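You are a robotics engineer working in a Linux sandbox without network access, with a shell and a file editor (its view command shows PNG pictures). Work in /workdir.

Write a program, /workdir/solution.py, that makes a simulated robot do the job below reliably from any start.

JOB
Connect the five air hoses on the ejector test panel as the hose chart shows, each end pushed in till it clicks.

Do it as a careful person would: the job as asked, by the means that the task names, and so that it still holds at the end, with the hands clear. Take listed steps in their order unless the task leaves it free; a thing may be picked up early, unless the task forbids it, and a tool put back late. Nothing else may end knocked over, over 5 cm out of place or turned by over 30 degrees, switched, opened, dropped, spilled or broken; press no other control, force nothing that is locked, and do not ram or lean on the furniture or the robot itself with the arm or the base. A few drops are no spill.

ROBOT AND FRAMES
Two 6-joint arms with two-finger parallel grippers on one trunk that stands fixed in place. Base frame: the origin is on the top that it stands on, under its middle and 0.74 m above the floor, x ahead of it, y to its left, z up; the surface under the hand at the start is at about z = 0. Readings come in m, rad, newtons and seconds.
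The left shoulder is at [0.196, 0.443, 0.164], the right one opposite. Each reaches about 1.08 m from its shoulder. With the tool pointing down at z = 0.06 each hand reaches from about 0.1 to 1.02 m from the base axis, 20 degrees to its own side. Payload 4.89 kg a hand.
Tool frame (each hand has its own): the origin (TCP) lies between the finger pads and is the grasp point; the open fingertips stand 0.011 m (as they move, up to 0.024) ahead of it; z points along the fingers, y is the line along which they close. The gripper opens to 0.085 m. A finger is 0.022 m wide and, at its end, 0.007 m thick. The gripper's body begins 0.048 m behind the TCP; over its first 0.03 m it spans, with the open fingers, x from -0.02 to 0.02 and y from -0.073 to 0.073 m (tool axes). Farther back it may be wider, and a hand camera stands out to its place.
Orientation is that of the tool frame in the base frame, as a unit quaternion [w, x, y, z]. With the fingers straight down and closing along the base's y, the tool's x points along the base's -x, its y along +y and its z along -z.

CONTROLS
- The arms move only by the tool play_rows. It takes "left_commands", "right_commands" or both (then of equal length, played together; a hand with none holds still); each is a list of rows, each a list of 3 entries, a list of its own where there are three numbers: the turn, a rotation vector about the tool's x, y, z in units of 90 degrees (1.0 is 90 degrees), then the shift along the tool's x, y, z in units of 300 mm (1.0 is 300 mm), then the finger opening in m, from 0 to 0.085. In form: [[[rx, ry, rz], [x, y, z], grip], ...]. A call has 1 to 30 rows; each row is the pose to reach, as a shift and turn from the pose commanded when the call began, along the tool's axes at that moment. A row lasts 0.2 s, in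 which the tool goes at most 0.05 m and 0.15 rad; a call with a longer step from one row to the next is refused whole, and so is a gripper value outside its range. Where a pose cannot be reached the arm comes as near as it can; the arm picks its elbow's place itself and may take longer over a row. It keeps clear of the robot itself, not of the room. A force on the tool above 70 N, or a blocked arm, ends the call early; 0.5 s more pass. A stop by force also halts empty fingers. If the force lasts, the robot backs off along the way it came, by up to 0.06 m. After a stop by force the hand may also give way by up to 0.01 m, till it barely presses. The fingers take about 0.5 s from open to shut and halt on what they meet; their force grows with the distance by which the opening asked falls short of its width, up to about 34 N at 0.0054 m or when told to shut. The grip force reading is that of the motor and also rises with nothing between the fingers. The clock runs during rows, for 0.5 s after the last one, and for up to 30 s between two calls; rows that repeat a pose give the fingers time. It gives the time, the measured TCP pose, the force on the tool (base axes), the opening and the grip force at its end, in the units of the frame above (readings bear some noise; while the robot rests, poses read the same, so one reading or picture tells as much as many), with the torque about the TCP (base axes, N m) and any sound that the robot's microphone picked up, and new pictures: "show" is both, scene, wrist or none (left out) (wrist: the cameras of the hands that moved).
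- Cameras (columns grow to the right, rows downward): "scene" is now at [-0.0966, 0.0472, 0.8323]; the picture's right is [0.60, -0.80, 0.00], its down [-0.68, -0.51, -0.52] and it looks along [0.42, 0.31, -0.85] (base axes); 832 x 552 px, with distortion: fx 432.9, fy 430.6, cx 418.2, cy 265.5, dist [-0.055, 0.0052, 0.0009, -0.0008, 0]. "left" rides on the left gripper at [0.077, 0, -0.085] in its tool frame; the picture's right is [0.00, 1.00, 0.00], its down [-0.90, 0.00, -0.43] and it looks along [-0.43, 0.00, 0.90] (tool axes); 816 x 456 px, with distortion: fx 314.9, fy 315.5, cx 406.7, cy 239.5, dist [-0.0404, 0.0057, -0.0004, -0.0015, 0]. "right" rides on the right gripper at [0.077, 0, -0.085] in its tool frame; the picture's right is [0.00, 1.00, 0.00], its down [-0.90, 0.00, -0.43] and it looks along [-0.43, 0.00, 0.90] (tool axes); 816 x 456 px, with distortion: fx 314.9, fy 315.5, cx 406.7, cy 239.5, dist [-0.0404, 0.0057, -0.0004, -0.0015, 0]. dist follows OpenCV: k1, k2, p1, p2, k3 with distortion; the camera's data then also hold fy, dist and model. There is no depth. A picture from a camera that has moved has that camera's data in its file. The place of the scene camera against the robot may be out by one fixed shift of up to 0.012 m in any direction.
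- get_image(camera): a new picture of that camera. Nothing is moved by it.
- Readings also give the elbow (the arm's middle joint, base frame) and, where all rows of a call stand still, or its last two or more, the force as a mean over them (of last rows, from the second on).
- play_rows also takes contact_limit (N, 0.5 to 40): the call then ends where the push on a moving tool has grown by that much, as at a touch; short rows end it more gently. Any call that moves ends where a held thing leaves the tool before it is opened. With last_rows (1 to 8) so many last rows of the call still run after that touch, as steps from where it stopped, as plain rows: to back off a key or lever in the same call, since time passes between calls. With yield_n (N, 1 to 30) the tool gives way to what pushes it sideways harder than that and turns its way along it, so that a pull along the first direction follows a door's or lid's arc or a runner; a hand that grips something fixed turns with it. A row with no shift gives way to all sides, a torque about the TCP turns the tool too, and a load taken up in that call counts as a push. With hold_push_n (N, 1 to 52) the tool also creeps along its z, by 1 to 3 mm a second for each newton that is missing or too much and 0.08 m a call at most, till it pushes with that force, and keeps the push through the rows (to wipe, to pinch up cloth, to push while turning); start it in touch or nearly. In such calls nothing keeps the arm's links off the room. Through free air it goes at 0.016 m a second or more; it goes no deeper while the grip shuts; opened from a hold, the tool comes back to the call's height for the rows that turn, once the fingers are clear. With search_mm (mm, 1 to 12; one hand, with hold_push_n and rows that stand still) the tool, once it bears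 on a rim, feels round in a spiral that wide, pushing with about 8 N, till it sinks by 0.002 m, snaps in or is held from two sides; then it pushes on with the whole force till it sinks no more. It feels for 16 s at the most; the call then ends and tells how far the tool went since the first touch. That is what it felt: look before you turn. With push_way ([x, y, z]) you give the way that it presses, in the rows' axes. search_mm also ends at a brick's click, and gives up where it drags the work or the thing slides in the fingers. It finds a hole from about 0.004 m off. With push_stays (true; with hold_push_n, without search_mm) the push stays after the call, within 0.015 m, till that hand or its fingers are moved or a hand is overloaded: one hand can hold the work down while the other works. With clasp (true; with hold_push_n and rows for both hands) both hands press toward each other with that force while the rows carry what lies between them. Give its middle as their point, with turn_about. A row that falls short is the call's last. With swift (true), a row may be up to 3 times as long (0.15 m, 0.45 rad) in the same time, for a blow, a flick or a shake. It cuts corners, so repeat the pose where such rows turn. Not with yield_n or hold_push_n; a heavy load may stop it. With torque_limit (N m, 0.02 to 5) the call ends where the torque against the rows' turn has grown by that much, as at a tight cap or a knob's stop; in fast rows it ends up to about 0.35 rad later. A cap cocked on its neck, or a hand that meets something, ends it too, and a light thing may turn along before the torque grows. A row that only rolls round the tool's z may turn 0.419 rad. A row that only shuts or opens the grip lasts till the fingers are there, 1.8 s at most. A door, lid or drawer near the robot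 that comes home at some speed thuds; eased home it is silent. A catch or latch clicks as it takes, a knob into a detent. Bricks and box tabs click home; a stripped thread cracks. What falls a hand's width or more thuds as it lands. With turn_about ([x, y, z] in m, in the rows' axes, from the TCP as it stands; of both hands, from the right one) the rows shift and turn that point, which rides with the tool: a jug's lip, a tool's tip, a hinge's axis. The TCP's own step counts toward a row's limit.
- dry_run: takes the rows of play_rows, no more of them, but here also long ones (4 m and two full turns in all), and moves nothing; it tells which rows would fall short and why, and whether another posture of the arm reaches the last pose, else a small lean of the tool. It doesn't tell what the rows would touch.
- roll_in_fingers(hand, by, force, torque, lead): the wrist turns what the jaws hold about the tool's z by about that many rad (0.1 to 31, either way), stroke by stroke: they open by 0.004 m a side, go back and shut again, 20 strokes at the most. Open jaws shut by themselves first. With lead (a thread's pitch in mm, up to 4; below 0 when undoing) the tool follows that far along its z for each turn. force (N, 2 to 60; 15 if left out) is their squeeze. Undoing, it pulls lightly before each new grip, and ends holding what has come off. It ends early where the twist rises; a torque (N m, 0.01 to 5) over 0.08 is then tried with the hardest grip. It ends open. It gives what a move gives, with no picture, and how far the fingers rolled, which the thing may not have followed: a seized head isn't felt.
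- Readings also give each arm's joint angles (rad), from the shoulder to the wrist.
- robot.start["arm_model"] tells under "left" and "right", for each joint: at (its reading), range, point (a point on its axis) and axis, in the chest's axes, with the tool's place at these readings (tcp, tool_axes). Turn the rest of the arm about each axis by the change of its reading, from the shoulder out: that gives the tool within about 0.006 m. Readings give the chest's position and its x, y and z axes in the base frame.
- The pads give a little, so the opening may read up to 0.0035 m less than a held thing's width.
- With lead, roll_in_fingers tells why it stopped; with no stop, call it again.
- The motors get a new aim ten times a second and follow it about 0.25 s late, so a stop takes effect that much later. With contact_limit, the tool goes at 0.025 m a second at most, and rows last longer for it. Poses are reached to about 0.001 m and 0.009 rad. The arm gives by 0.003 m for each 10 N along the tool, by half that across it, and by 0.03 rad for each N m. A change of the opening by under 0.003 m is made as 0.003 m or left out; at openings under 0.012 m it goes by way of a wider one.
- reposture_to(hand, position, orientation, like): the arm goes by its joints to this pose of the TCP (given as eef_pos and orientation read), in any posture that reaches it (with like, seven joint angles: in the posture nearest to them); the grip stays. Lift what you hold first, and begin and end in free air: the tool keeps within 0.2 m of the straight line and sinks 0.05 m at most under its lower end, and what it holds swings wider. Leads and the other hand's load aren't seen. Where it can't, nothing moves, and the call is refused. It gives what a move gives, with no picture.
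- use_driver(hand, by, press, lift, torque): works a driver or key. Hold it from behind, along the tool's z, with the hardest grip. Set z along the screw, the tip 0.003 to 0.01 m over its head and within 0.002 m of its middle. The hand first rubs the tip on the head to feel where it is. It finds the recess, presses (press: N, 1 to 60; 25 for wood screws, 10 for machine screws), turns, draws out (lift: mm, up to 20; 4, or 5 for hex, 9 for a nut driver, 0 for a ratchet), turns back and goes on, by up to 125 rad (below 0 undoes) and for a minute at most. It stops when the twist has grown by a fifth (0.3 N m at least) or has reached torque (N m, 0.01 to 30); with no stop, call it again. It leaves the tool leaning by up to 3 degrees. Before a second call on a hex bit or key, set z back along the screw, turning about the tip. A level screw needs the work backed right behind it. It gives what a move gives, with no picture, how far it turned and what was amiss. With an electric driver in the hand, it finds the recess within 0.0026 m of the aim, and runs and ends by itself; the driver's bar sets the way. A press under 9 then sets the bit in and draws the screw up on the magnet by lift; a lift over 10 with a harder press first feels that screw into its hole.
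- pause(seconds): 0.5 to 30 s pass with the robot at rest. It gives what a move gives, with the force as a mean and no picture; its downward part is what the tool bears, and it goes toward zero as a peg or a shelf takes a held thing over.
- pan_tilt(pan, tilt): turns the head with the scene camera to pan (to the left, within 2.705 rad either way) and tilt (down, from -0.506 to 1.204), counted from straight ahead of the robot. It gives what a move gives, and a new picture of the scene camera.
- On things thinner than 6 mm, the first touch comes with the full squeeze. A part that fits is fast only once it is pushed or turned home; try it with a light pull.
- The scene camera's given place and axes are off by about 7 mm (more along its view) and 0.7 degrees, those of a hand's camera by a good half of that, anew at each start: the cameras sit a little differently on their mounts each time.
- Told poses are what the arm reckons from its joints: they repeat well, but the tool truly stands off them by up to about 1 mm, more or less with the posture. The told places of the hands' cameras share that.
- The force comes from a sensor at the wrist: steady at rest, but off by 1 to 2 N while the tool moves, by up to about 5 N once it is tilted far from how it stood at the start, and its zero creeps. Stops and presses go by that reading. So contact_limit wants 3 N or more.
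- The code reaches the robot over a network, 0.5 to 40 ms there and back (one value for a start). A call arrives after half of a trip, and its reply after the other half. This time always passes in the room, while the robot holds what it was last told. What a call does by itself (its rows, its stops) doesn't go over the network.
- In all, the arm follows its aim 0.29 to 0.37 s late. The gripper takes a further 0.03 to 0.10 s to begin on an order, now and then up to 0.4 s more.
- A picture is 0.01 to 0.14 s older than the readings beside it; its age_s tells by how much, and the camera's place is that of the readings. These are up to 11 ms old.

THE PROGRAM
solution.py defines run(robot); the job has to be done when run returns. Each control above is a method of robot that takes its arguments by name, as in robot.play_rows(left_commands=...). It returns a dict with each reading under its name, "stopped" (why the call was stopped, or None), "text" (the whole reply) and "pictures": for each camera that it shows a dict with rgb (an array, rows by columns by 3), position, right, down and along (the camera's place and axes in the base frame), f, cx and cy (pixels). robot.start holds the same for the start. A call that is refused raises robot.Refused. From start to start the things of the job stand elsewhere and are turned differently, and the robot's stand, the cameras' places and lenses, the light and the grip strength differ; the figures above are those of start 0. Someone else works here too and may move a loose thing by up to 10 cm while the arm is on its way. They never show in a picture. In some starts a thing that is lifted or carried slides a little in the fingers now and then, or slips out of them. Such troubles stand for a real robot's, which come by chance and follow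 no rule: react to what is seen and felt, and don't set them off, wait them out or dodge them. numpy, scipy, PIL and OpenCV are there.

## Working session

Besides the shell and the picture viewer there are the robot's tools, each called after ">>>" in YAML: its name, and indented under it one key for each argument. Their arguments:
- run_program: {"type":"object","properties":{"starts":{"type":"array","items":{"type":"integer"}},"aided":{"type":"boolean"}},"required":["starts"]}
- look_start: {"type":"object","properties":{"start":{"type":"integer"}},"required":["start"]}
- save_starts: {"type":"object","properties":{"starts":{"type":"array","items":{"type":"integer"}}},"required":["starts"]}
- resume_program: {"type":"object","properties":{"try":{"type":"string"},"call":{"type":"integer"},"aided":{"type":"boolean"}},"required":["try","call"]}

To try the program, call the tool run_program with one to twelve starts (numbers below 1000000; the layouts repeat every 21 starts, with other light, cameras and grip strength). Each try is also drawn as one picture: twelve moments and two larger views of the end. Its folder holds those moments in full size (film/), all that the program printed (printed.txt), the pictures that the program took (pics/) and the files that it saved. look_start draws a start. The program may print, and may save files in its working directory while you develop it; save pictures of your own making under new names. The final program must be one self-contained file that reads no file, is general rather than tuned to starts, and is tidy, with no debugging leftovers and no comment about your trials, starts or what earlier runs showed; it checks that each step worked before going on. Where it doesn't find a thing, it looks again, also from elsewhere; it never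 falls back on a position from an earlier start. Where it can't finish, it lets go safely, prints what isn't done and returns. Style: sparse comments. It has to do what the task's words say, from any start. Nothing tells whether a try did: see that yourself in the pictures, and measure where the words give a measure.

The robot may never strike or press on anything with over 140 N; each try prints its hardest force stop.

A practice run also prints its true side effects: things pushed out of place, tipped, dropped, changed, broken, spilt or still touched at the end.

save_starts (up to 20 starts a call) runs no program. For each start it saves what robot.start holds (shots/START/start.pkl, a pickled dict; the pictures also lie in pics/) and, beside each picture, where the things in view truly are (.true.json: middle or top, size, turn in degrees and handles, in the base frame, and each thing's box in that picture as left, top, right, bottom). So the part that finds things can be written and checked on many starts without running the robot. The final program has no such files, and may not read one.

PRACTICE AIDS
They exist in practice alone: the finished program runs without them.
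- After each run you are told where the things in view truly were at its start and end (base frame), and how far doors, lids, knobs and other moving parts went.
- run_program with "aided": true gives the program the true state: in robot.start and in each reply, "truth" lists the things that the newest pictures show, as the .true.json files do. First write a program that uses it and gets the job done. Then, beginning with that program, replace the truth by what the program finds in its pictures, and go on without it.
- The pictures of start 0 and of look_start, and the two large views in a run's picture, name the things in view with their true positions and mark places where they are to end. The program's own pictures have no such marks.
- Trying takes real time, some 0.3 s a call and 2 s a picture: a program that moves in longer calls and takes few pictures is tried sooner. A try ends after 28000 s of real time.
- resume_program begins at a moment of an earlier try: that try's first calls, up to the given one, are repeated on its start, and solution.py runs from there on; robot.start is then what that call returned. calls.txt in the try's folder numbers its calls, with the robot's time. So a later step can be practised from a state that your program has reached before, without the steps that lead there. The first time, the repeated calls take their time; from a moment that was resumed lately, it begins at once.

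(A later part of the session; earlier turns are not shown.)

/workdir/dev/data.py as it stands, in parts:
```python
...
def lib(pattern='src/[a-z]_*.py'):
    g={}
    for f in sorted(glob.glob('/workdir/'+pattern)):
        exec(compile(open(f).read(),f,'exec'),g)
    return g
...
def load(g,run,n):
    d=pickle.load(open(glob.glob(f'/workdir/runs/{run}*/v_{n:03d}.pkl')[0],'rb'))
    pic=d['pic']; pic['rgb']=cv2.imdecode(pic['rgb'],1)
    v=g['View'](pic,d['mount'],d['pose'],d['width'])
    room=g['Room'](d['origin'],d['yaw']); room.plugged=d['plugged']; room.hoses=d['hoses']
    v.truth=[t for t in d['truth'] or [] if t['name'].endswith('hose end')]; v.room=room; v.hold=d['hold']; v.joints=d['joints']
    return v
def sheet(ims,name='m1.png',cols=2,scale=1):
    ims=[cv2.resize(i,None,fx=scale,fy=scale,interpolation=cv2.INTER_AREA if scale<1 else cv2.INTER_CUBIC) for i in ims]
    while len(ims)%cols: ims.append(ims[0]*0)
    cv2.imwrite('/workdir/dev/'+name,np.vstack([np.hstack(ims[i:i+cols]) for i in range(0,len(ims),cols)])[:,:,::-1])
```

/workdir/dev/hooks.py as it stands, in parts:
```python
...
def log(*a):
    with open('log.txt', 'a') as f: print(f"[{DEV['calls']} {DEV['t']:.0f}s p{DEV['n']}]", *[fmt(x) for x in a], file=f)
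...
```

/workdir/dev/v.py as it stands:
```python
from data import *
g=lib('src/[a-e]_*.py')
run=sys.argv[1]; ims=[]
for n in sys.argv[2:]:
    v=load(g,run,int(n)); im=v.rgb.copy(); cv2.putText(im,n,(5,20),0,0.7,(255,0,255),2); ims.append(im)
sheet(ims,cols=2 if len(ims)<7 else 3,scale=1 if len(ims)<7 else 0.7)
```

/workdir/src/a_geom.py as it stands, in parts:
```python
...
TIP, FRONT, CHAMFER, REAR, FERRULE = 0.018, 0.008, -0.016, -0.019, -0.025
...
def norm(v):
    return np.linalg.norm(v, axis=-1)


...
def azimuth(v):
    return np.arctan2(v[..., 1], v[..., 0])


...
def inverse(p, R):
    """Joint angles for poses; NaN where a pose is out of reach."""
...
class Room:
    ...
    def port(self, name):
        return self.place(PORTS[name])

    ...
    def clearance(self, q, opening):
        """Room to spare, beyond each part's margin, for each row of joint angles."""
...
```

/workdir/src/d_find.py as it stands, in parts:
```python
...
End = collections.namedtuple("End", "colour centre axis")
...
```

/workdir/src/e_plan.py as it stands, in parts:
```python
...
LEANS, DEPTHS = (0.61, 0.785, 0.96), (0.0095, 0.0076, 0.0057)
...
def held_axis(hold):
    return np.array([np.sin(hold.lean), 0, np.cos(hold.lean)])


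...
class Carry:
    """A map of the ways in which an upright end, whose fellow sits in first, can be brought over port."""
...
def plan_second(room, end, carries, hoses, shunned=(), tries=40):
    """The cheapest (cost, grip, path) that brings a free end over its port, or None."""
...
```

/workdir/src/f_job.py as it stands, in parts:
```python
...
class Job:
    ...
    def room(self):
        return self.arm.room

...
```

```bash
cd /workdir && grep -v "push\|shoulder \|wiggle\|bore\|found\|blob" runs/017_start5/log.txt | awk '/STEP blue 2A RIGHT OUT False/{c++} c>=1' | cut -c1-210 | head -42; grep "leant\|pop" runs/017_start5/log.txt | cut -c1-200; grep -A14 "seat 1A" runs/017_start5/log.txt | head -50 | cut -c1-150; tail -3 runs/017_start7/log.txt; tail -5 runs/017_start7/calls.txt | cut -c1-300
```

```text
[221 396s p55] STEP blue 2A RIGHT OUT False
[231 415s p60]   refine [0.1175 0.1993 0.0062] [-0.9674  0.2528 -0.0115] (1.0000, 0.9636) err [-1.5  0.3 -0.8] yaw 165/-105.0 tilt 89.3/90
[231 415s p60]   grip 0.7324 [0.1341 0.1949 0.0262] lean 0.7850 depth 0.0057 skew 0.0000 roll [0.0001 0.0002 1.    ] back [0.0001 0.0002 1.    ]
[233 418s p61]   standoff [0.1176 0.1993 0.0061] [-0.9678  0.2515 -0.0089] (0.9815, 1.0000, 0.9636) err [-1.4  0.3 -0.9] yaw 165/-105.0 tilt 89.5/90
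[237 424s p61]   closed 0.0128 33.0000 [1.35 0.27 0.54] [-0.0001  0.      0.    ]
[237 424s p61]   hold ([-0.0013  0.      0.0255], 0.7829)
[238 424s p62]    held err [-1.4  0.4  0. ] yaw 165/-104.0 tilt 89.7/90
[239 425s p62]    rise 0 25 0.0000
[242 448s p63]   flop 0.2401 -36.2414 (true flop -36 reach 0.176 dz -0.039) err [ 0.4 -0.5 -0.7] yaw -3/-42.0 tilt 0.2/1 now None None best (1A, 11) 0.9776
[245 455s p64]   flop 1.2638 -37.5910 (true flop -38 reach 0.166 dz -0.059) err [ 0.1  0.3 -0.6] yaw -19/18.0 tilt 0.3/1 now (1A, 11) 0.9837 best (1A, 12) 0.9117
[249 460s p66]    held err [-0.1  0.9 -1.1] yaw -19/15.0 tilt 0.3/6 (true flop -26 reach 0.189 dz -0.091, true flop -30 reach 0.174 dz -0.059)
[249 460s p66]   seat 1A way -70.0000 mouth-port [ 0.1845 -0.0728 -0.413 ]
[249 460s p66]     peck 0.0000 0.0000
[259 472s p66]     peck -0.0018 0.0000
[302 524s p66] SETBACK the blue end did not click into 1A
[303 527s p66]       !! stopped in row 5 (left hand): the force on the tool changed by as much as was asked; the commanded pose now lies on the row's line, as far along as the tool got (stopped in row 5 (left h
[304 529s p66]    rise 9 25 0.0032
[305 531s p66]       !! None (heard: pop) [0.3801 0.3609 0.211 ]
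[306 532s p66] STEP blue 2A RIGHT OUT False
[323 567s p74]   refine [0.2427 0.596  0.0085] [-0.4633  0.8425 -0.2749] (0.9259, 0.9057) err [-1.3  0.  -0.5] yaw 119/-125.0 tilt 74.0/74
[323 567s p74]   grip 0.7306 [0.2526 0.5883 0.0309] lean 0.7850 depth 0.0057 skew 0.0000 roll [0.0997 0.3577 0.9285] back [0.0997 0.3577 0.9285]
[325 571s p75]   standoff [0.2428 0.596  0.0082] [-0.4644  0.8428 -0.2723] (0.9444, 0.9623, 0.9818) err [-1.2  0.  -0.8] yaw 119/-125.0 tilt 74.2/74
[330 578s p75]   closed 0.0128 32.8000 [ 0.43 -0.69  0.32] [0.     0.     0.0001]
[330 578s p75]   hold ([-0.0017  0.      0.0257], 0.7776)
[331 578s p76]    held err [-0.5 -0.1 -0.6] yaw 118/-124.0 tilt 74.1/74
[332 579s p76]    rise 1 25 0.0000
[336 602s p77]   flop -1.6251 -23.1096 (true flop -23 reach 0.165 dz -0.040) err [-0.3 -0.8 -0.9] yaw 10/-83.0 tilt 0.3/2 now None None best (RIGHT OUT, 6) 0.9549
[340 613s p78]   flop 0.6253 -24.1729 (true flop -25 reach 0.161 dz -0.051) err [0.5 1.3 0.3] yaw -32/46.0 tilt 0.2/2 now (RIGHT OUT, 6) 0.9607 best (RIGHT OUT, 6) 0.9607
[344 619s p80]    held err [ 0.5  1.3 -0.2] yaw -32/46.0 tilt 0.2/2 (true flop -23 reach 0.167 dz -0.045)
[344 619s p80]   seat RIGHT OUT way -120.0000 mouth-port [-0.2674 -0.3561 -0.1624]
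[344 619s p80]     peck 0.0000 0.0000
[360 638s p80]       !! None (heard: snap) [0.3354 0.201  0.0801]
[363 643s p80]    rise 0 25 0.0000
[364 644s p80] STEP blue RIGHT OUT 2A True
[370 654s p83]   traced 1.0000 [0.4837 0.3096 0.0152] [ 0.3713 -0.0539 -0.927 ] err [-0.3 -3.4 -1.8] yaw -8/-157.0 tilt 22.0/24
[370 654s p83]   fitted (0.8696, 1.0000, 0.7568) err [-1.  -1.   0.5] yaw 3/-157.0 tilt 23.6/24
[370 654s p83]   plan second 0.9808 out 34.3495 0.1680
[374 663s p85]   refine [0.483  0.3124 0.0165] [ 0.3931  0.0087 -0.9194] (0.9630, 0.9815) err [-1.  -0.6 -0.5] yaw 1/-157.0 tilt 23.2/24
[374 663s p85]   plan second 0.9945 out 34.4603 0.1682
[374 663s p85]   grip 0.0342 [0.4841 0.3218 0.0371] lean 0.6100 depth 0.0095 skew 0.0000 roll [0.6343 0.7213 0.2781] back [0.6343 0.7213 0.2781]
[376 666s p86]   standoff [0.4831 0.3119 0.0162] [ 0.3936 -0.0059 -0.9192] (0.7593, 1.0000, 0.8545) err [-0.9 -1.1 -0.8] yaw -1/-157.0 tilt 23.2/24
[380 672s p86]   closed 0.0128 33.2000 [0.7  0.11 0.07] [0.0001 0.0001 0.    ]
[305 531s p66]       !! None (heard: pop) [0.3801 0.3609 0.211 ]
[249 460s p66]   seat 1A way -70.0000 mouth-port [ 0.1845 -0.0728 -0.413 ]
[249 460s p66]     peck 0.0000 0.0000
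[253 465s p66]      push [ 0.4688 -0.1089  0.8971] [0.07 0.02 0.12] ()
[254 466s p66]      push [ 0.4688 -0.0089 -0.3029] [ 0.23 -0.15  0.05] ()
[255 468s p66]      push [ 0.3079  0.0253 -1.2741] [0.05 0.32 0.42] ()
[256 469s p66]      push [ 0.3922  0.139  -1.4128] [-0.54  0.84  3.96] ()
[257 470s p66]      push [ 0.4195  0.2852 -1.4753] [-1.24  1.33  7.48] ()
[258 471s p66]      push [ 0.5098  0.8494 -1.6532] [-2.29  2.18 11.26] ()
[259 472s p66]     peck -0.0018 0.0000
[263 477s p66]      push [-0.8312  2.0911  1.5971] [-0.04 -0.2   0.09] ()
[264 478s p66]      push [-0.6312  2.2911  0.1971] [-0.2  -0.06  0.37] ()
[265 479s p66]      push [-0.4394  2.5158 -0.7402] [0.08 0.85 0.87] ()
[266 480s p66]      push [-0.3394  2.7158 -1.4402] [0.   0.81 2.4 ] ()
[267 482s p66]      push [-0.5119  2.6623 -2.6034] [-0.29  0.95  4.75] ()
[268 483s p66]      push [-0.3119  2.7623 -3.2034] [-1.09  1.    6.33] ()
--
[444 785s p103]   seat 1A way 70.0000 mouth-port [0. 0. 0.]
[444 785s p103]     peck 0.0000 0.0000
[446 788s p103]      push [ 0.0244 -0.1595  1.3275] [ 0.2  -0.36  0.19] ()
[447 789s p103]      push [-0.0756 -0.4595 -0.2725] [ 0.37 -0.2   0.09] ()
[448 790s p103]      push [-0.1756 -0.0595 -1.4725] [0.64 0.02 0.26] ()
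[449 792s p103]      push [ 0.4307  0.0949 -1.9695] [2.88 0.2  2.61] ()
[450 793s p103]      push [ 0.5967 -0.0863 -3.3035] [ 1.95 -0.9   4.27] ()
[451 794s p103]      push [ 0.7384 -0.2052 -4.1142] [-0.26  0.73  6.44] ()
[452 795s p103]      push [ 0.4743 -0.0548 -5.2455] [ 0.13 -0.92  8.11] ()
[453 796s p103]      push [ 0.7258  0.0028 -5.8653] [-1.44  0.96 10.91] ()
[454 798s p103]      push [ 0.6466 -0.0813 -6.0756] [-0.13 -1.1  12.45] ()
[455 799s p103]      push [ 0.5341 -0.0728 -6.9261] [-0.1  -1.68 15.01] ()
[456 800s p103]      push [ 0.5015 -0.101  -7.1078] [-0.82  1.62 16.13] ()
[457 801s p103]      push [ 0.4523  0.0934 -7.4314] [ 0.74 -0.43 18.85] ()
[458 802s p103]       !! None (heard: snap) [0.3263 0.3942 0.0851]
[200 379s p44] SETBACK the yellow end did not click into 2B
[201 381s p44]    rise 0 25 0.0000
[203 384s p44] STEP yellow 2B RIGHT BACK False
210 396.2 s get_image
211 402.8 s play_rows
212 402.8 s get_image
213 409.2 s play_rows
214 409.2 s get_image
```

```bash
cd /workdir && sed -n '/seat 1A way -70/,/SETBACK/p' runs/017_start5/log.txt | cut -c1-120 | tail -42; cd dev; python v.py 017_start5 62 64 65 66
```

```text
[255 468s p66]      push [ 0.3079  0.0253 -1.2741] [0.05 0.32 0.42] ()
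[256 469s p66]      push [ 0.3922  0.139  -1.4128] [-0.54  0.84  3.96] ()
[257 470s p66]      push [ 0.4195  0.2852 -1.4753] [-1.24  1.33  7.48] ()
[258 471s p66]      push [ 0.5098  0.8494 -1.6532] [-2.29  2.18 11.26] ()
[259 472s p66]     peck -0.0018 0.0000
[263 477s p66]      push [-0.8312  2.0911  1.5971] [-0.04 -0.2   0.09] ()
[264 478s p66]      push [-0.6312  2.2911  0.1971] [-0.2  -0.06  0.37] ()
[265 479s p66]      push [-0.4394  2.5158 -0.7402] [0.08 0.85 0.87] ()
[266 480s p66]      push [-0.3394  2.7158 -1.4402] [0.   0.81 2.4 ] ()
[267 482s p66]      push [-0.5119  2.6623 -2.6034] [-0.29  0.95  4.75] ()
[268 483s p66]      push [-0.3119  2.7623 -3.2034] [-1.09  1.    6.33] ()
[269 484s p66]      push [-0.2729  2.5967 -4.2747] [-1.66  0.77  8.46] ()
[270 485s p66]      push [-0.267   2.6345 -4.4435] [ 1.77  0.91 10.46] ()
[271 487s p66]      push [-0.2763  2.7115 -4.7349] [-0.56 -0.91 13.44] ()
[272 488s p66]      push [-0.2131  2.7143 -5.2568] [-3.52  1.2  16.6 ] ()
[273 489s p66]      push [-0.1828  2.6483 -5.4826] [-0.23  1.63 17.43] ()
[274 490s p66]      push [-0.1648  2.6716 -5.7367] [-2.47 -0.31 21.05] ()
[275 491s p66]      push [-0.4072  2.8518 -6.325 ] [ 0.35  0.24 22.39] ()
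[276 493s p66]      push [-0.1772  2.9447 -6.4305] [-0.91  2.06 24.32] ()
[277 494s p66]      push [-0.7228  3.1653 -7.2634] [ 0.3  0.2 24.8] ()
[278 495s p66]      push [-0.5228  3.2653 -8.0634] [ 0.33 -0.25 25.01] ()
[279 496s p66]      push [-0.4837  3.3993 -8.9344] [-1.12  1.88 25.16] ()
[280 497s p66]      push [-0.3228  3.2653 -9.5634] [-0.06  0.06 25.58] ()
[281 499s p66]      push [ -0.4228   3.2653 -10.9634] [-0.44  0.   25.89] ()
[286 505s p66]      shoulder [-0.2     0.4    -0.5396] [0.04 1.   1.95] 0.0053 ()
[287 506s p66]      shoulder [-0.2     0.4    -1.5396] [0.32 1.51 5.44] 0.0053 ()
[288 508s p66]      shoulder [ 0.4     0.5    -2.3396] [-0.11  1.79  9.24] 0.0053 ()
[289 509s p66]      shoulder [ 0.9     0.4    -2.5396] [-0.37  2.28 11.19] 0.0053 ()
[290 510s p66]      shoulder [ 0.7     0.6    -3.3396] [ 0.56  2.17 16.38] 0.0053 ()
[291 511s p66]      shoulder [ 2.1     0.3    -3.6396] [-0.22  2.8  19.86] 0.0053 ()
[292 512s p66]      shoulder [ 2.2     0.3    -3.7396] [-0.06  2.87 21.47] 0.0053 ()
[293 514s p66]      shoulder [ 2.6     0.     -4.7396] [-0.08  2.41 26.08] 0.0055 ()
[294 515s p66]      shoulder [ 2.      0.1    -5.4396] [ 0.96  2.71 29.4 ] 0.0055 ()
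[295 516s p66]      shoulder [ 2.7     0.4    -6.1396] [ 0.38  2.21 33.34] 0.0055 ()
[296 517s p66]      shoulder [ 2.7     0.1    -6.6396] [ 1.06  2.73 36.6 ] 0.0055 ()
[297 518s p66]      wiggle [ 4.8     0.1    -6.8396] [-0.81  2.47 35.33] 0.0053 ()
[298 520s p66]      wiggle [ 4.1     1.6    -7.1396] [ 0.13  0.86 35.18] 0.0055 ()
[299 521s p66]      wiggle [ 2.4     2.2    -7.1396] [ 2.72  2.85 34.84] 0.0055 ()
[300 522s p66]      wiggle [ 1.2     1.1    -7.3396] [ 2.57  6.25 34.57] 0.0055 ()
[301 523s p66]      wiggle [ 1.6    -1.     -7.9396] [ 0.44  6.9  32.  ] 0.0053 ()
[302 524s p66]      wiggle [ 3.4    -1.4    -7.8396] [-0.7   5.18 32.51] 0.0053 ()
[302 524s p66] SETBACK the blue end did not click into 1A
```

View /workdir/dev/m1.png

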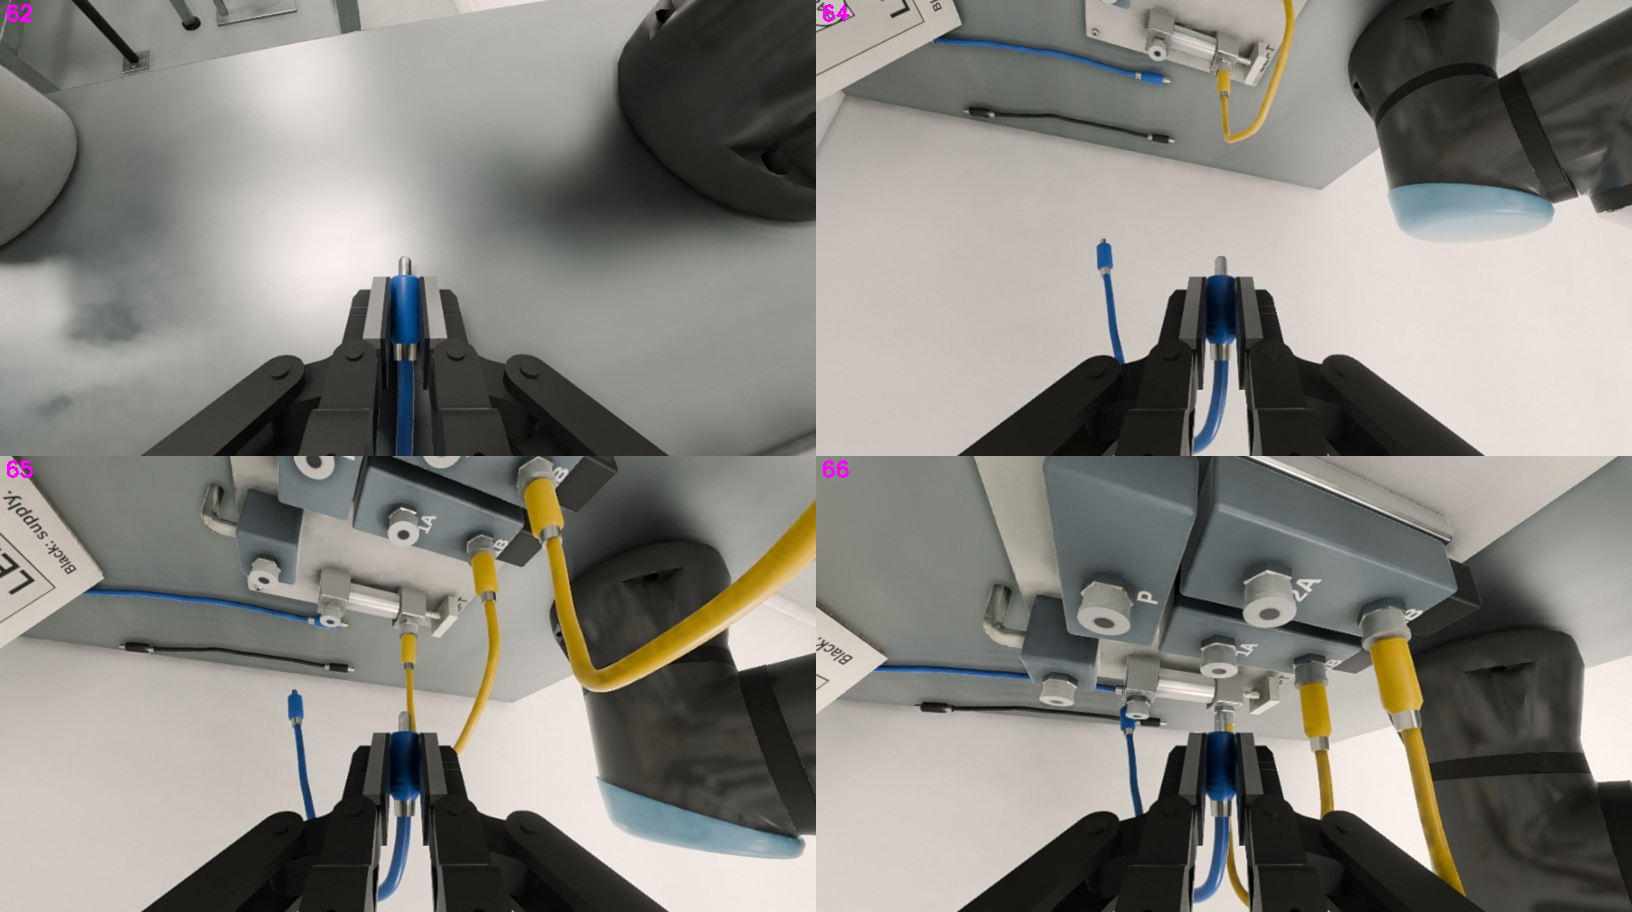

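```bash
cd /workdir && cat > dev/held.py <<'EOF'
import glob,re,sys,numpy as np
for d in sorted(sum([glob.glob(f'/workdir/runs/{r}*') for r in sys.argv[1:]],[])):
    seq=[]; n=0
    def flush():
        if seq and max(max(np.linalg.norm(e[0])/2.3,abs(e[1])/3.5) for e in seq)>1: print(d[-11:],step,grip,' | '.join(f'p{p} {e} t{t:.0f}' for e,t,p in seq))
    for l in open(d+'/log.txt'):
        if 'STEP' in l: flush(); seq=[]; step=l.split('STEP')[1].strip(); n+=1
        m=re.search(r'lean (\S+) depth (\S+) skew (\S+)',l)
        if m: grip=[round(float(x),3) for x in m.groups()]
        if ' held err' in l or ' flop ' in l and 'err' in l:
            m=re.search(r'p(\d+)\].*err \[(.*?)\].*tilt (\S+)/(\d+)',l)
            seq.append((np.array(m[2].split(),float),float(m[4])-float(m[3]),m[1]))
    flush(); print(d[-11:],n)
EOF
python dev/held.py 016 017
```

```text
/016_start0 11
/016_start1 yellow 2B RIGHT BACK False [0.61, 0.006, 0.0] p12 [-2.   0.5  0.5] t0 | p13 [-0.4 -2.  -1.2] t1 | p14 [ 0.8 -0.8 -1. ] t1 | p16 [ 0.1 -0.8 -1.1] t1
/016_start1 11
/016_start2 10
/016_start3 yellow 2B RIGHT BACK False [0.785, 0.006, 0.0] p12 [-0.3 -0.1 -0.8] t0 | p13 [ 0.1  0.4 -0.3] t4 | p14 [-0.3  0.5 -0.2] t4 | p16 [-0.4  0.4 -0.6] t4
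/016_start3 11
017_start15 5
017_start20 7
/017_start4 10
/017_start5 yellow 2B RIGHT BACK False [0.96, 0.006, 0.0] p38 [-1.2 -1.1 -0.7] t1 | p39 [-0.3 -1.2 -1. ] t1 | p40 [-0.9  1.6 -1.3] t4 | p41 [-1.2 -0.7 -1.3] t4 | p43 [-1.2 -0.7 -1.5] t6
/017_start5 blue 2A RIGHT OUT False [0.785, 0.006, 0.0] p62 [-1.4  0.4  0. ] t0 | p63 [ 0.4 -0.5 -0.7] t1 | p64 [ 0.1  0.3 -0.6] t1 | p66 [-0.1  0.9 -1.1] t6
/017_start5 11
/017_start6 10
/017_start7 yellow 1B LEFT BACK True [0.61, 0.009, 0.0] p23 [-1.1 -3.2  0.1] t2 | p25 [-0.4 -3.5  0.9] t2
/017_start7 yellow 2B RIGHT BACK False [0.785, 0.006, 0.2] p38 [ 3.5 -2.  -2.7] t-2 | p39 [ 0.4 -2.   4. ] t1 | p40 [-2.   3.   4.8] t1 | p41 [-2.6 -1.1  3.7] t1 | p42 [-2.9  1.2  3.8] t1 | p44 [-3.7  1.3  4.8] t3
/017_start7 4
/017_start8 10
/017_start9 yellow 2B RIGHT BACK False [0.785, 0.006, 0.0] p12 [0.9 0.3 0.9] t0 | p13 [1.4 0.7 0.5] t4 | p14 [-0.3  1.3 -0.1] t4 | p16 [-0.1  1.   0.4] t6
/017_start9 black P AIR False [0.96, 0.006, 0.0] p123 [-1.3  1.1 -0.4] t1 | p124 [-0.   0.5 -1.3] t1 | p125 [ 0.4  0.1 -1. ] t1 | p126 [ 0.2  0.4 -0.8] t1 | p127 [ 0.2 -0.2 -0.7] t1 | p129 [ 0.4  0.5 -0.7] t4
/017_start9 13
```

```bash
cd /workdir && sed -n '/STEP yellow 1B LEFT BACK True/,/STEP yellow 2B/p' runs/017_start7/log.txt | cut -c1-170 | grep -v bore; cat > dev/held2.py <<'EOF'
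import glob,re,sys,numpy as np
rows=[]
for d in sorted(sum([glob.glob(f'/workdir/runs/{r}*') for r in sys.argv[1:]],[])):
    for blk in open(d+'/log.txt').read().split('STEP')[1:]:
        if 'False' not in blk.split('\n')[0]: continue
        m=re.search(r'lean (\S+) depth (\S+) skew (\S+)',blk); c=re.search(r'closed \S+ (\S+)',blk)
        f=re.findall(r'true flop (\S+)',blk); t=re.findall(r'(?:held|flop).*err.*tilt \S+/(\d+)',blk)
        if m and c: rows.append((float(m[1]),float(m[2]),d[-2:],round(float(c[1])),f[:1],' '.join(t[1:])))
for r in sorted(rows): print(*r)
EOF
python dev/held2.py 016 017 | awk '{printf "%s; ", $0} NR%3==0{print ""}'; cd dev; python v.py 017_start7 22 23 37 38
```

```text
[60 117s p16] STEP yellow 1B LEFT BACK True
[67 129s p19]   traced 1.0000 [0.2776 0.5443 0.0127] [ 0.0864  0.4498 -0.889 ] err [ 0.6  0.3 -4.3] yaw 79/-43.0 tilt 27.3/27
[67 129s p19]   fitted (1.0000, 0.9375, 0.8919) err [-1.3 -1.1 -0.1] yaw 87/-43.0 tilt 28.3/27
[67 129s p19]   plan second 0.3982 out 87.6575 0.1667
[71 138s p21]   refine [0.2762 0.5435 0.0165] [ 0.0237  0.447  -0.8942] (0.9623, 1.0000) err [-0.8 -0.5 -0.5] yaw 87/-43.0 tilt 26.6/27
[71 138s p21]   plan second 0.3808 out 87.4770 0.1673
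[71 138s p21]   grip 0.0665 [0.2764 0.5471 0.039 ] lean 0.6100 depth 0.0095 skew 0.0000 roll [0.0496 0.8928 0.4476] back [0.0496 0.8928 0.4476]
[73 140s p22]   standoff [0.2762 0.5437 0.0161] [ 0.0268  0.4457 -0.8948] (0.9811, 0.9259, 0.9636) err [-0.8 -0.3 -0.9] yaw 87/-43.0 tilt 26.5/27
[78 148s p22]   closed 0.0127 41.4000 [ 0.2  -0.14 -0.04] [0.     0.0001 0.    ]
[78 148s p22]   hold ([-0.0005  0.      0.0235], 0.6116)
[79 148s p23]    held err [-1.1 -3.2  0.1] yaw 88/-42.0 tilt 26.5/29
[85 157s p25]    held err [-0.4 -3.5  0.9] yaw -165/-53.0 tilt 0.4/2
[85 157s p25]   seat LEFT BACK way 80.0000 mouth-port [ 0.8361 -0.69    0.5537]
[85 157s p25]     peck 0.0000 0.0000
[89 163s p25]      push [-0.5971 -0.0908  1.6559] [-0.1  -0.1  -0.03] ()
[90 164s p25]      push [-0.4971 -0.2908  0.6559] [-0.07 -0.31  0.64] ()
[91 166s p25]      push [-0.5052 -0.2074  0.5996] [-0.53 -1.48  7.56] ()
[92 167s p25]      push [-0.8373 -2.2082 -0.3161] [-1.46 -1.56  9.97] ()
[93 168s p25]      push [-0.5859 -2.1807 -1.7921] [-2.29 -5.31  9.31] ()
[94 170s p25]      push [-0.9266 -2.5192 -2.8194] [-0.16 -4.45 11.01] ()
[95 171s p25]      push [-0.8266 -2.5192 -3.3194] [-0.76 -2.61 10.98] ()
[96 172s p25]      push [-0.7267 -2.2366 -3.6128] [-1.13 -2.91 13.55] ()
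[97 173s p25]      push [-0.7614 -2.2615 -4.1455] [-0.12 -0.9  16.26] ()
[98 175s p25]      push [-0.6614 -2.4615 -4.3455] [-0.11 -0.92 17.41] ()
[99 176s p25]       !! None (heard: snap) [0.2761 0.4978 0.0834]
[99 176s p25]      push [-0.8459 -2.5631 -7.8206] [ 0.38  0.3  10.22] (heard: snap)
[102 180s p25]    rise 8 25 0.0001
[109 189s p28]   traced 1.0000 [0.2747 0.4891 0.0587] [ 0.0308  0.0432 -0.9986] err [-0.3  2.1 -5.3] yaw 55/-53.0 tilt 3.0/1
[109 189s p28]   fitted (1.0000, 0.9091, 0.9787) err [-1.  -0.2  0.8] yaw 73/-53.0 tilt 1.7/1
[109 189s p28]   arc [0.0033 0.0028 0.0048] [ 0.2006 -0.6032  2.0381]
[109 189s p28] STEP yellow 2B RIGHT BACK False
0.61 0.0057 20 32 ['-64'] 1 1 1; 0.61 0.0057 20 32 ['9'] 1 2 1 2; 0.61 0.0057 t0 34 ['-66'] 1 1 1; 
0.61 0.0057 t1 38 ['85'] 1 0 1 1; 0.61 0.0057 t1 39 ['-69'] 1 1 1; 0.61 0.0057 t1 39 ['-76'] 1 1 1; 
0.61 0.0057 t2 32 ['-41'] 1 1 1; 0.61 0.0057 t2 33 ['-72'] 2 2 2; 0.61 0.0057 t2 33 ['60'] 3 3 3; 
0.61 0.0057 t2 33 ['69'] 0 0 0; 0.61 0.0057 t2 33 ['79'] 1 1 1 1; 0.61 0.0057 t3 36 ['-48'] 1 1 1; 
0.61 0.0057 t3 36 ['42'] 2 2 2; 0.61 0.0057 t3 36 ['76'] 1 1 1 1; 0.61 0.0057 t4 34 ['-77'] 1 1 1; 
0.61 0.0057 t4 34 ['30'] 0 0 0; 0.61 0.0057 t4 35 ['-69'] 1 1 3; 0.61 0.0057 t5 33 ['-34'] 1 1 2; 
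0.61 0.0057 t6 34 ['-60'] 1 1 1; 0.61 0.0057 t6 35 ['-68'] 1 1 1; 0.61 0.0057 t6 35 ['57'] 1 1 1; 
0.61 0.0057 t6 35 ['76'] 2 2 2 2; 0.61 0.0057 t7 42 ['-56'] 3 3 3; 0.61 0.0057 t8 38 ['-74'] 0 1 1; 
0.61 0.0057 t8 38 ['18'] 1 1 1; 0.61 0.0057 t9 29 ['42'] 1 1 1; 0.61 0.0057 t9 30 ['-68'] 1 0 0; 
0.785 0.0057 t0 34 ['11'] 1 1 1; 0.785 0.0057 t0 34 ['39'] 2 2 2; 0.785 0.0057 t0 34 ['50'] 1 1 1; 
0.785 0.0057 t3 35 ['-62'] 4 4 4; 0.785 0.0057 t3 36 ['57'] 1 1 1; 0.785 0.0057 t4 34 ['24'] 1 1 1 1 2; 
0.785 0.0057 t5 33 ['-23'] 2 2 2; 0.785 0.0057 t5 33 ['-36'] 1 1 6; 0.785 0.0057 t5 33 ['13'] 2 3 3 3 3; 
0.785 0.0057 t5 33 ['71'] 1 1 1; 0.785 0.0057 t7 42 ['-14'] 1 1 1 1 3; 0.785 0.0057 t8 38 ['55'] 1 1 1; 
0.785 0.0057 t8 38 ['67'] 1 1 1; 0.785 0.0057 t9 30 ['-41'] 4 4 6; 0.96 0.0057 15 39 ['-52'] 1 1 2; 
0.96 0.0057 t0 34 ['-74'] 1 1 1; 0.96 0.0057 t1 39 ['1'] 1 1 1; 0.96 0.0057 t1 39 ['71'] 1 1 1 1; 
0.96 0.0057 t4 35 ['74'] 1 1 1; 0.96 0.0057 t5 33 ['33'] 1 4 4 6; 0.96 0.0057 t6 35 ['77'] 0 0 1 0 0; 
0.96 0.0057 t8 37 ['-67'] 1 1 1; 0.96 0.0057 t9 30 ['22'] 0 1 1; 0.96 0.0057 t9 30 ['62'] 1 1 1 1 4; 
```

View /workdir/dev/m1.png

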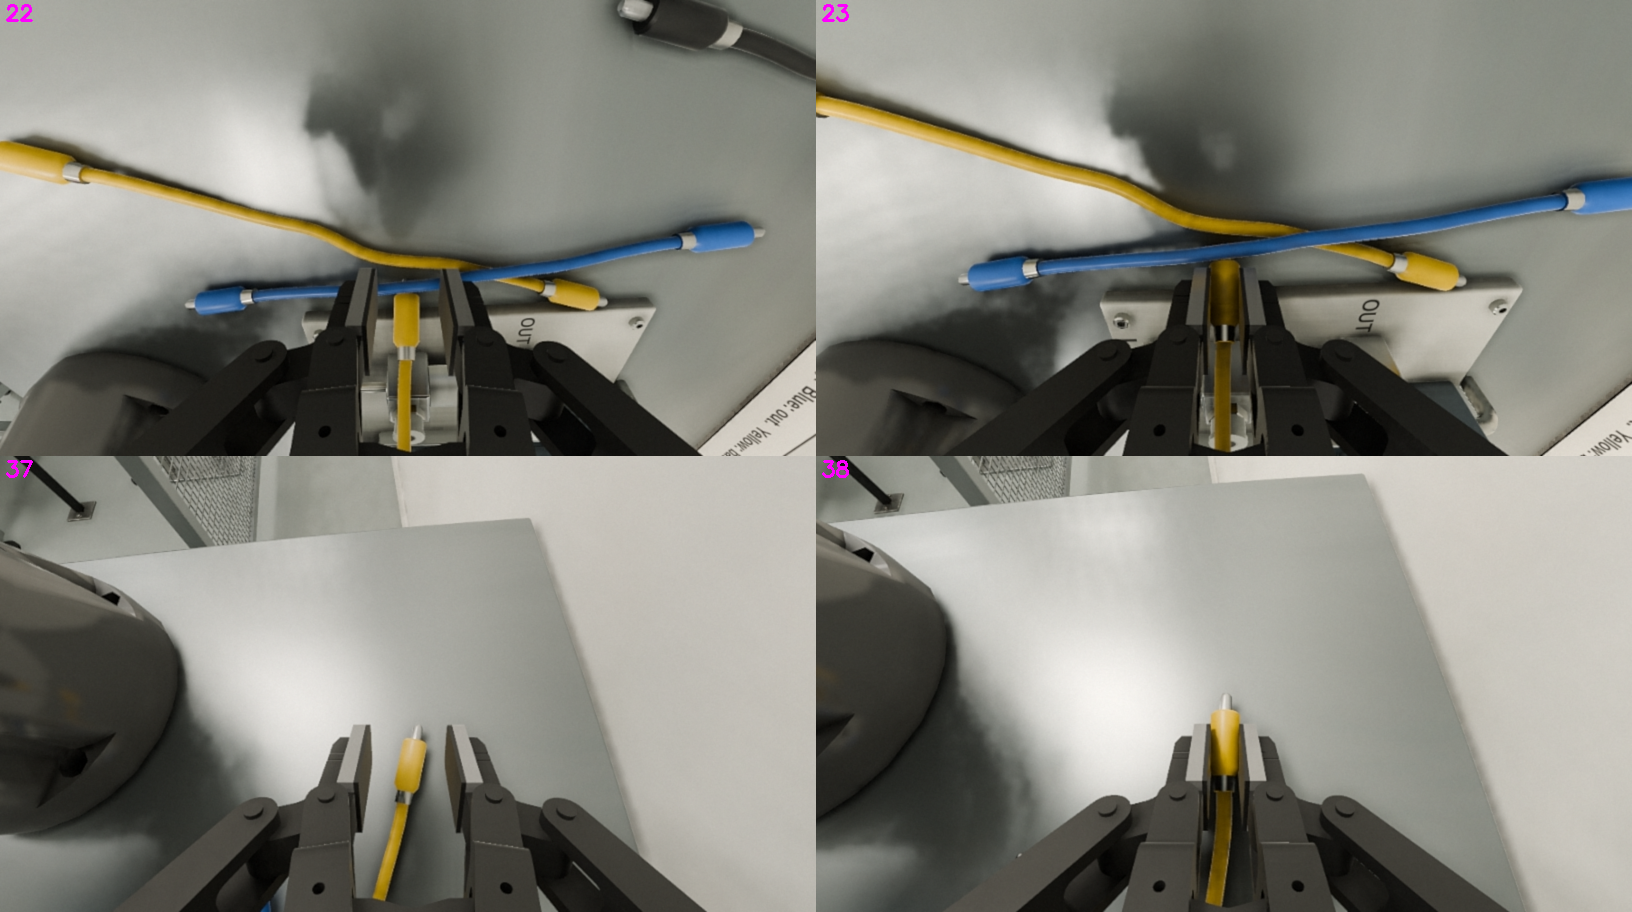

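```bash
cd /workdir && grep -B5 "SETBACK" runs/017_start9/log.txt | cut -c1-200; echo; sed -n '/STEP yellow LEFT BACK 1B True/,$p' runs/017_start20/log.txt | cut -c1-200 | head -24; grep "flop \|seat\|STEP" runs/017_start20/log.txt | grep -v blob | cut -c1-220 | head -20
```

```text
[173 330s p45]   plan second 2.5087 out -78.0235 0.1704
[177 338s p47]   refine [0.3105 0.0997 0.0164] [ 0.1008 -0.526  -0.8445] (0.9808, 0.9811) err [ 0.5 -1.3  0.4] yaw -79/-133.0 tilt 32.4/32
[177 338s p47]   plan second 2.5308 out -78.2385 0.1718
[177 338s p47]   grip 0.0000 [0.2966 0.1042 0.0338] lean 0.6100 depth 0.0095 skew 0.0000 roll [-0.9068 -0.3978  0.1396] back [-0.9068 -0.3978  0.1396]
[179 342s p48]   standoff [0.3106 0.0997 0.0162] [ 0.1011 -0.5228 -0.8465] (0.9615, 1.0000, 0.0909) err [ 2.6 -1.3  0.2] yaw -79/-134.0 tilt 32.2/33
[179 342s p48] SETBACK the yellow end has moved
--
[392 722s p101]   plan second 3.4689 out -96.6715 0.1709
[397 735s p103]   refine [0.3249 0.0968 0.0162] [-0.0691 -0.5305 -0.8449] (1.0000, 0.9815) err [-0.1 -1.2  0.2] yaw -97/-160.0 tilt 32.3/32
[397 735s p103]   plan second 3.4390 out -96.8487 0.1725
[397 735s p103]   grip 0.0000 [0.3141 0.1025 0.0354] lean 0.6100 depth 0.0095 skew 0.0000 roll [-0.9126 -0.3085  0.2684] back [-0.9126 -0.3085  0.2684]
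[399 739s p104]   standoff [0.325  0.0969 0.0162] [-0.0772 -0.5426 -0.8364] (1.0000, 0.9444, 0.0727) err [-1.  -3.1  0.2] yaw -98/-159.0 tilt 33.2/32
[399 739s p104] SETBACK the blue end has moved
--
[527 993s p135]   refine [0.4318 0.2454 0.0157] [ 0.19   -0.4807 -0.8561] (1.0000, 0.5472, 0.9444) err [ 0.8 -0.6 -0.3] yaw -68/-109.0 tilt 31.1/32
[527 993s p135]   plan second 2.5604 out -68.6409 0.1694
[527 993s p135]   grip 0.3719 [0.4292 0.2428 0.0381] lean 0.6100 depth 0.0095 skew 0.0000 roll [ 0.065  -0.8639  0.4995] back [ 0.065  -0.8639  0.4995]
[529 997s p136]   standoff [0.4318 0.2454 0.0157] [ 0.187  -0.4782 -0.8581] (0.9444, 0.4423, 0.9259, 0.8909) err [ 0.8 -0.6 -0.3] yaw -69/-109.0 tilt 30.9/32
[531 1000s p136]       !! stopped in row 7 (left hand): the force on the tool changed by as much as was asked; the commanded pose now lies on the row's line, as far along as the tool got (stopped in r
[531 1000s p136] SETBACK the fingers met something on their way to the black end

[164 298s p40] STEP yellow LEFT BACK 1B True
[170 319s p42]       !! None (the left upper arm leant on something, up to 20 N, heard: pop) [0.1622 0.6705 0.2427]
[171 319s p43]   traced 0.9630 [0.0541 0.628  0.0097] [-0.5261  0.0446 -0.8492] err [ 1.1  2.  -6.3] yaw 175/78.0 tilt 31.9/34
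[171 319s p43]   fitted (0.6389, 0.9545, 1.0000) err [0.9 0.1 0.3] yaw 166/78.0 tilt 32.6/34
[171 319s p43]   plan second 5.5526 out 167.4317 0.1754
[176 331s p45]   refine [0.0535 0.626  0.0146] [-0.5214  0.1415 -0.8415] (1.0000, 0.9623) err [ 0.5  0.  -1.4] yaw 165/78.0 tilt 32.7/34
[176 331s p45]   plan second 5.5594 out 167.4789 0.1758
[176 331s p45]   grip 0.1400 [0.0537 0.6339 0.0362] lean 0.7850 depth 0.0095 skew 0.0000 roll [-0.5721  0.6738  0.4677] back [-0.5721  0.6738  0.4677]
[179 341s p46]   standoff [0.0533 0.626  0.0144] [-0.5231  0.1399 -0.8407] (0.9623, 0.9623, 0.9091) err [ 0.3  0.  -1.6] yaw 165/78.0 tilt 32.8/34
[184 349s p46]   closed 0.0128 32.0000 [0.17 1.12 0.72] [-0.0001  0.      0.0001]
[184 349s p46]   hold ([0.0021 0.     0.0235], 0.7820)
[185 349s p47]    held err [-0.9 -0.2 -1.4] yaw 165/77.0 tilt 32.7/35
[190 362s p47]       !! stopped in row 7 (left hand): the force on the tool changed by as much as was asked; the commanded pose now lies on the row's line, as far along as the tool got (stopped in row
[190 362s p47] SETBACK the yellow hose caught on something
[192 367s p47]    rise 9 25 0.0117
[194 370s p47] STEP yellow LEFT BACK 1B True
[200 380s p50]   traced 0.3333 [0.2548 0.4083 0.1787] [ 0.4774 -0.8181  0.3206] no truth
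[206 389s p53]   traced 0.4444 [0.2978 0.4251 0.2013] [ 0.6479 -0.7492  0.1377] no truth
[212 401s p56]   traced 1.0000 [0.121  0.5126 0.0145] [-0.1941 -0.3638 -0.911 ] err [-2.   0.6 -2.5] yaw -118/-153.0 tilt 24.4/23
[212 401s p56]   fitted (0.9412, 1.0000, 0.8000, 0.6400, 0.0000, 0.0000) err [1.1 0.7 2.3] yaw -109/-153.0 tilt 24.1/23
[212 401s p56]   plan second 8.5190 out -143.3093 0.1260
[217 415s p58]   refine [0.1191 0.5221 0.0212] [-0.1215 -0.4069 -0.9054] (0.5000, 0.9808) err [-0.9 10.1  4.2] yaw -107/-154.0 tilt 25.1/23
[219 421s p59]   refine [0.1207 0.5123 0.0162] [-0.1403 -0.3651 -0.9204] (0.0000, 1.0000, 0.9592) err [ 0.7  0.3 -0.8] yaw -111/-154.0 tilt 23.0/23
[219 421s p59]   plan second None out -144.0849 0.1290
[11 21s p5] STEP yellow 2B RIGHT BACK False
[34 70s p13]   flop 0.4031 -66.9020 (true flop -64 reach 0.174 dz -0.040) err [-0.1  0.   0.1] yaw -169/-1.0 tilt 0.1/1 now None None best (RIGHT BACK, 6) 1.0776
[37 76s p14]   flop -0.0285 -61.6315 (true flop -60 reach 0.170 dz -0.052) err [ 0.2  0.5 -1. ] yaw -139/-30.0 tilt 0.5/1 now (RIGHT BACK, 6) 1.1023 best (RIGHT BACK, 6) 1.1023
[41 81s p16]    held err [ 0.1  0.6 -0.7] yaw -18/-30.0 tilt 0.2/1 (true flop -62 reach 0.173 dz -0.049)
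[41 81s p16]   seat RIGHT BACK way -120.0000 mouth-port [ 0.16    0.1302 -0.2757]
[59 106s p16] STEP yellow RIGHT BACK 2B True
[85 149s p25]   seat 2B way 30.0000 mouth-port [ 0.1685 -0.0736 -0.0304]
[112 188s p28] STEP yellow 1B LEFT BACK False
[134 243s p36]   flop -2.0102 -35.1735 (true flop 9 reach 0.175 dz -0.031) err [-0.   0.7 -0.3] yaw -154/177.0 tilt 0.2/1 now None None best (1B, 16) 6.8664
[138 259s p37]   flop 2.7766 -0.9137 (true flop -14 reach 0.172 dz -0.048, true flop 111 reach 0.049 dz -0.240) err [-0.   0.4 -0.5] yaw -80/56.0 tilt 0.1/2 now (1B, 16) 8.5216 best (LEFT BACK, 18) 7.2413
[141 266s p38]   flop 3.1185 -1.3215 (true flop -17 reach 0.170 dz -0.054) err [ 0.4 -0.5 -0.3] yaw -142/75.0 tilt 0.3/1 now (LEFT BACK, 18) 7.2652 best (LEFT BACK, 18) 7.2652
[145 272s p40]    held err [ 0.2 -0.4 -0.1] yaw -95/76.0 tilt 0.2/2 (true flop -14 reach 0.172 dz -0.053, true flop 89 reach 0.160 dz -0.022)
[145 272s p40]   seat LEFT BACK way 0.0000 mouth-port [ 0.1527  0.0515 -0.1568]
[164 298s p40] STEP yellow LEFT BACK 1B True
[194 370s p47] STEP yellow LEFT BACK 1B True
[221 425s p59] STEP yellow LEFT BACK 1B True
[237 460s p65] STEP yellow LEFT BACK 1B True
```

```bash
cd /workdir && grep "stopped in row" runs/017_start20/log.txt runs/017_start9/log.txt | rev | cut -c1-130 | rev; cd dev; cat > t15.py <<'EOF'
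from data import *
g=lib('src/[a-e]_*.py'); globals().update(g)
np.set_printoptions(precision=3,suppress=True,linewidth=250)
vs=[load(g,'017_start20',n) for n in (44,45,46)]; room=vs[0].room
e=End('yellow',np.array([0.0535,0.626,0.0146]),np.array([-0.5214,0.1415,-0.8415]))
cs={l:Carry(room,'LEFT BACK','1B',l) for l in LEANS}
pl=plan_second(room,e,cs,cs[0.61].hoses)
h=pl[1].hold
for p,R in pl[2][::3]:
    q=inverse(p,R); tip=p+R@(h.centre+TIP*held_axis(h))
    print(tip,np.degrees([azimuth(tip-room.port('LEFT BACK')),azimuth(R[:,0])]).round(),q,room.clearance(q[None],0.014))
ims=[load(g,'017_start20',n).rgb for n in (43,46,47,49)]+[load(g,'017_start9',n).rgb for n in (135,136)]
sheet(ims,scale=0.8)
EOF
python t15.py
```

```text
[0.044 0.629 0.019] [167. 143.] [-2.074 -0.273  2.562  1.93   1.722 -2.726] [0.042]
[0.067 0.596 0.04 ] [ 177. -168.] [-1.741 -0.312  2.574  1.906  1.877 -1.417] [0.049]
[0.095 0.574 0.059] [-174. -105.] [-1.408 -0.352  2.586  1.883  2.032 -0.109] [0.02]
[0.124 0.571 0.071] [-170.  -63.] [-1.075 -0.391  2.598  1.859  2.187  1.199] [0.02]
[0.148 0.564 0.085] [-163.  -20.] [-0.804 -0.427  2.599  1.787  2.273  2.131] [0.011]
[0.17  0.528 0.085] [-133.  -20.] [-0.637 -0.377  2.542  1.66   2.201  2.323] [0.022]
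[0.208 0.509 0.085] [-103.  -20.] [-0.504 -0.255  2.449  1.613  2.132  2.46 ] [0.037]bash: rev: command not found
bash: rev: command not found
```

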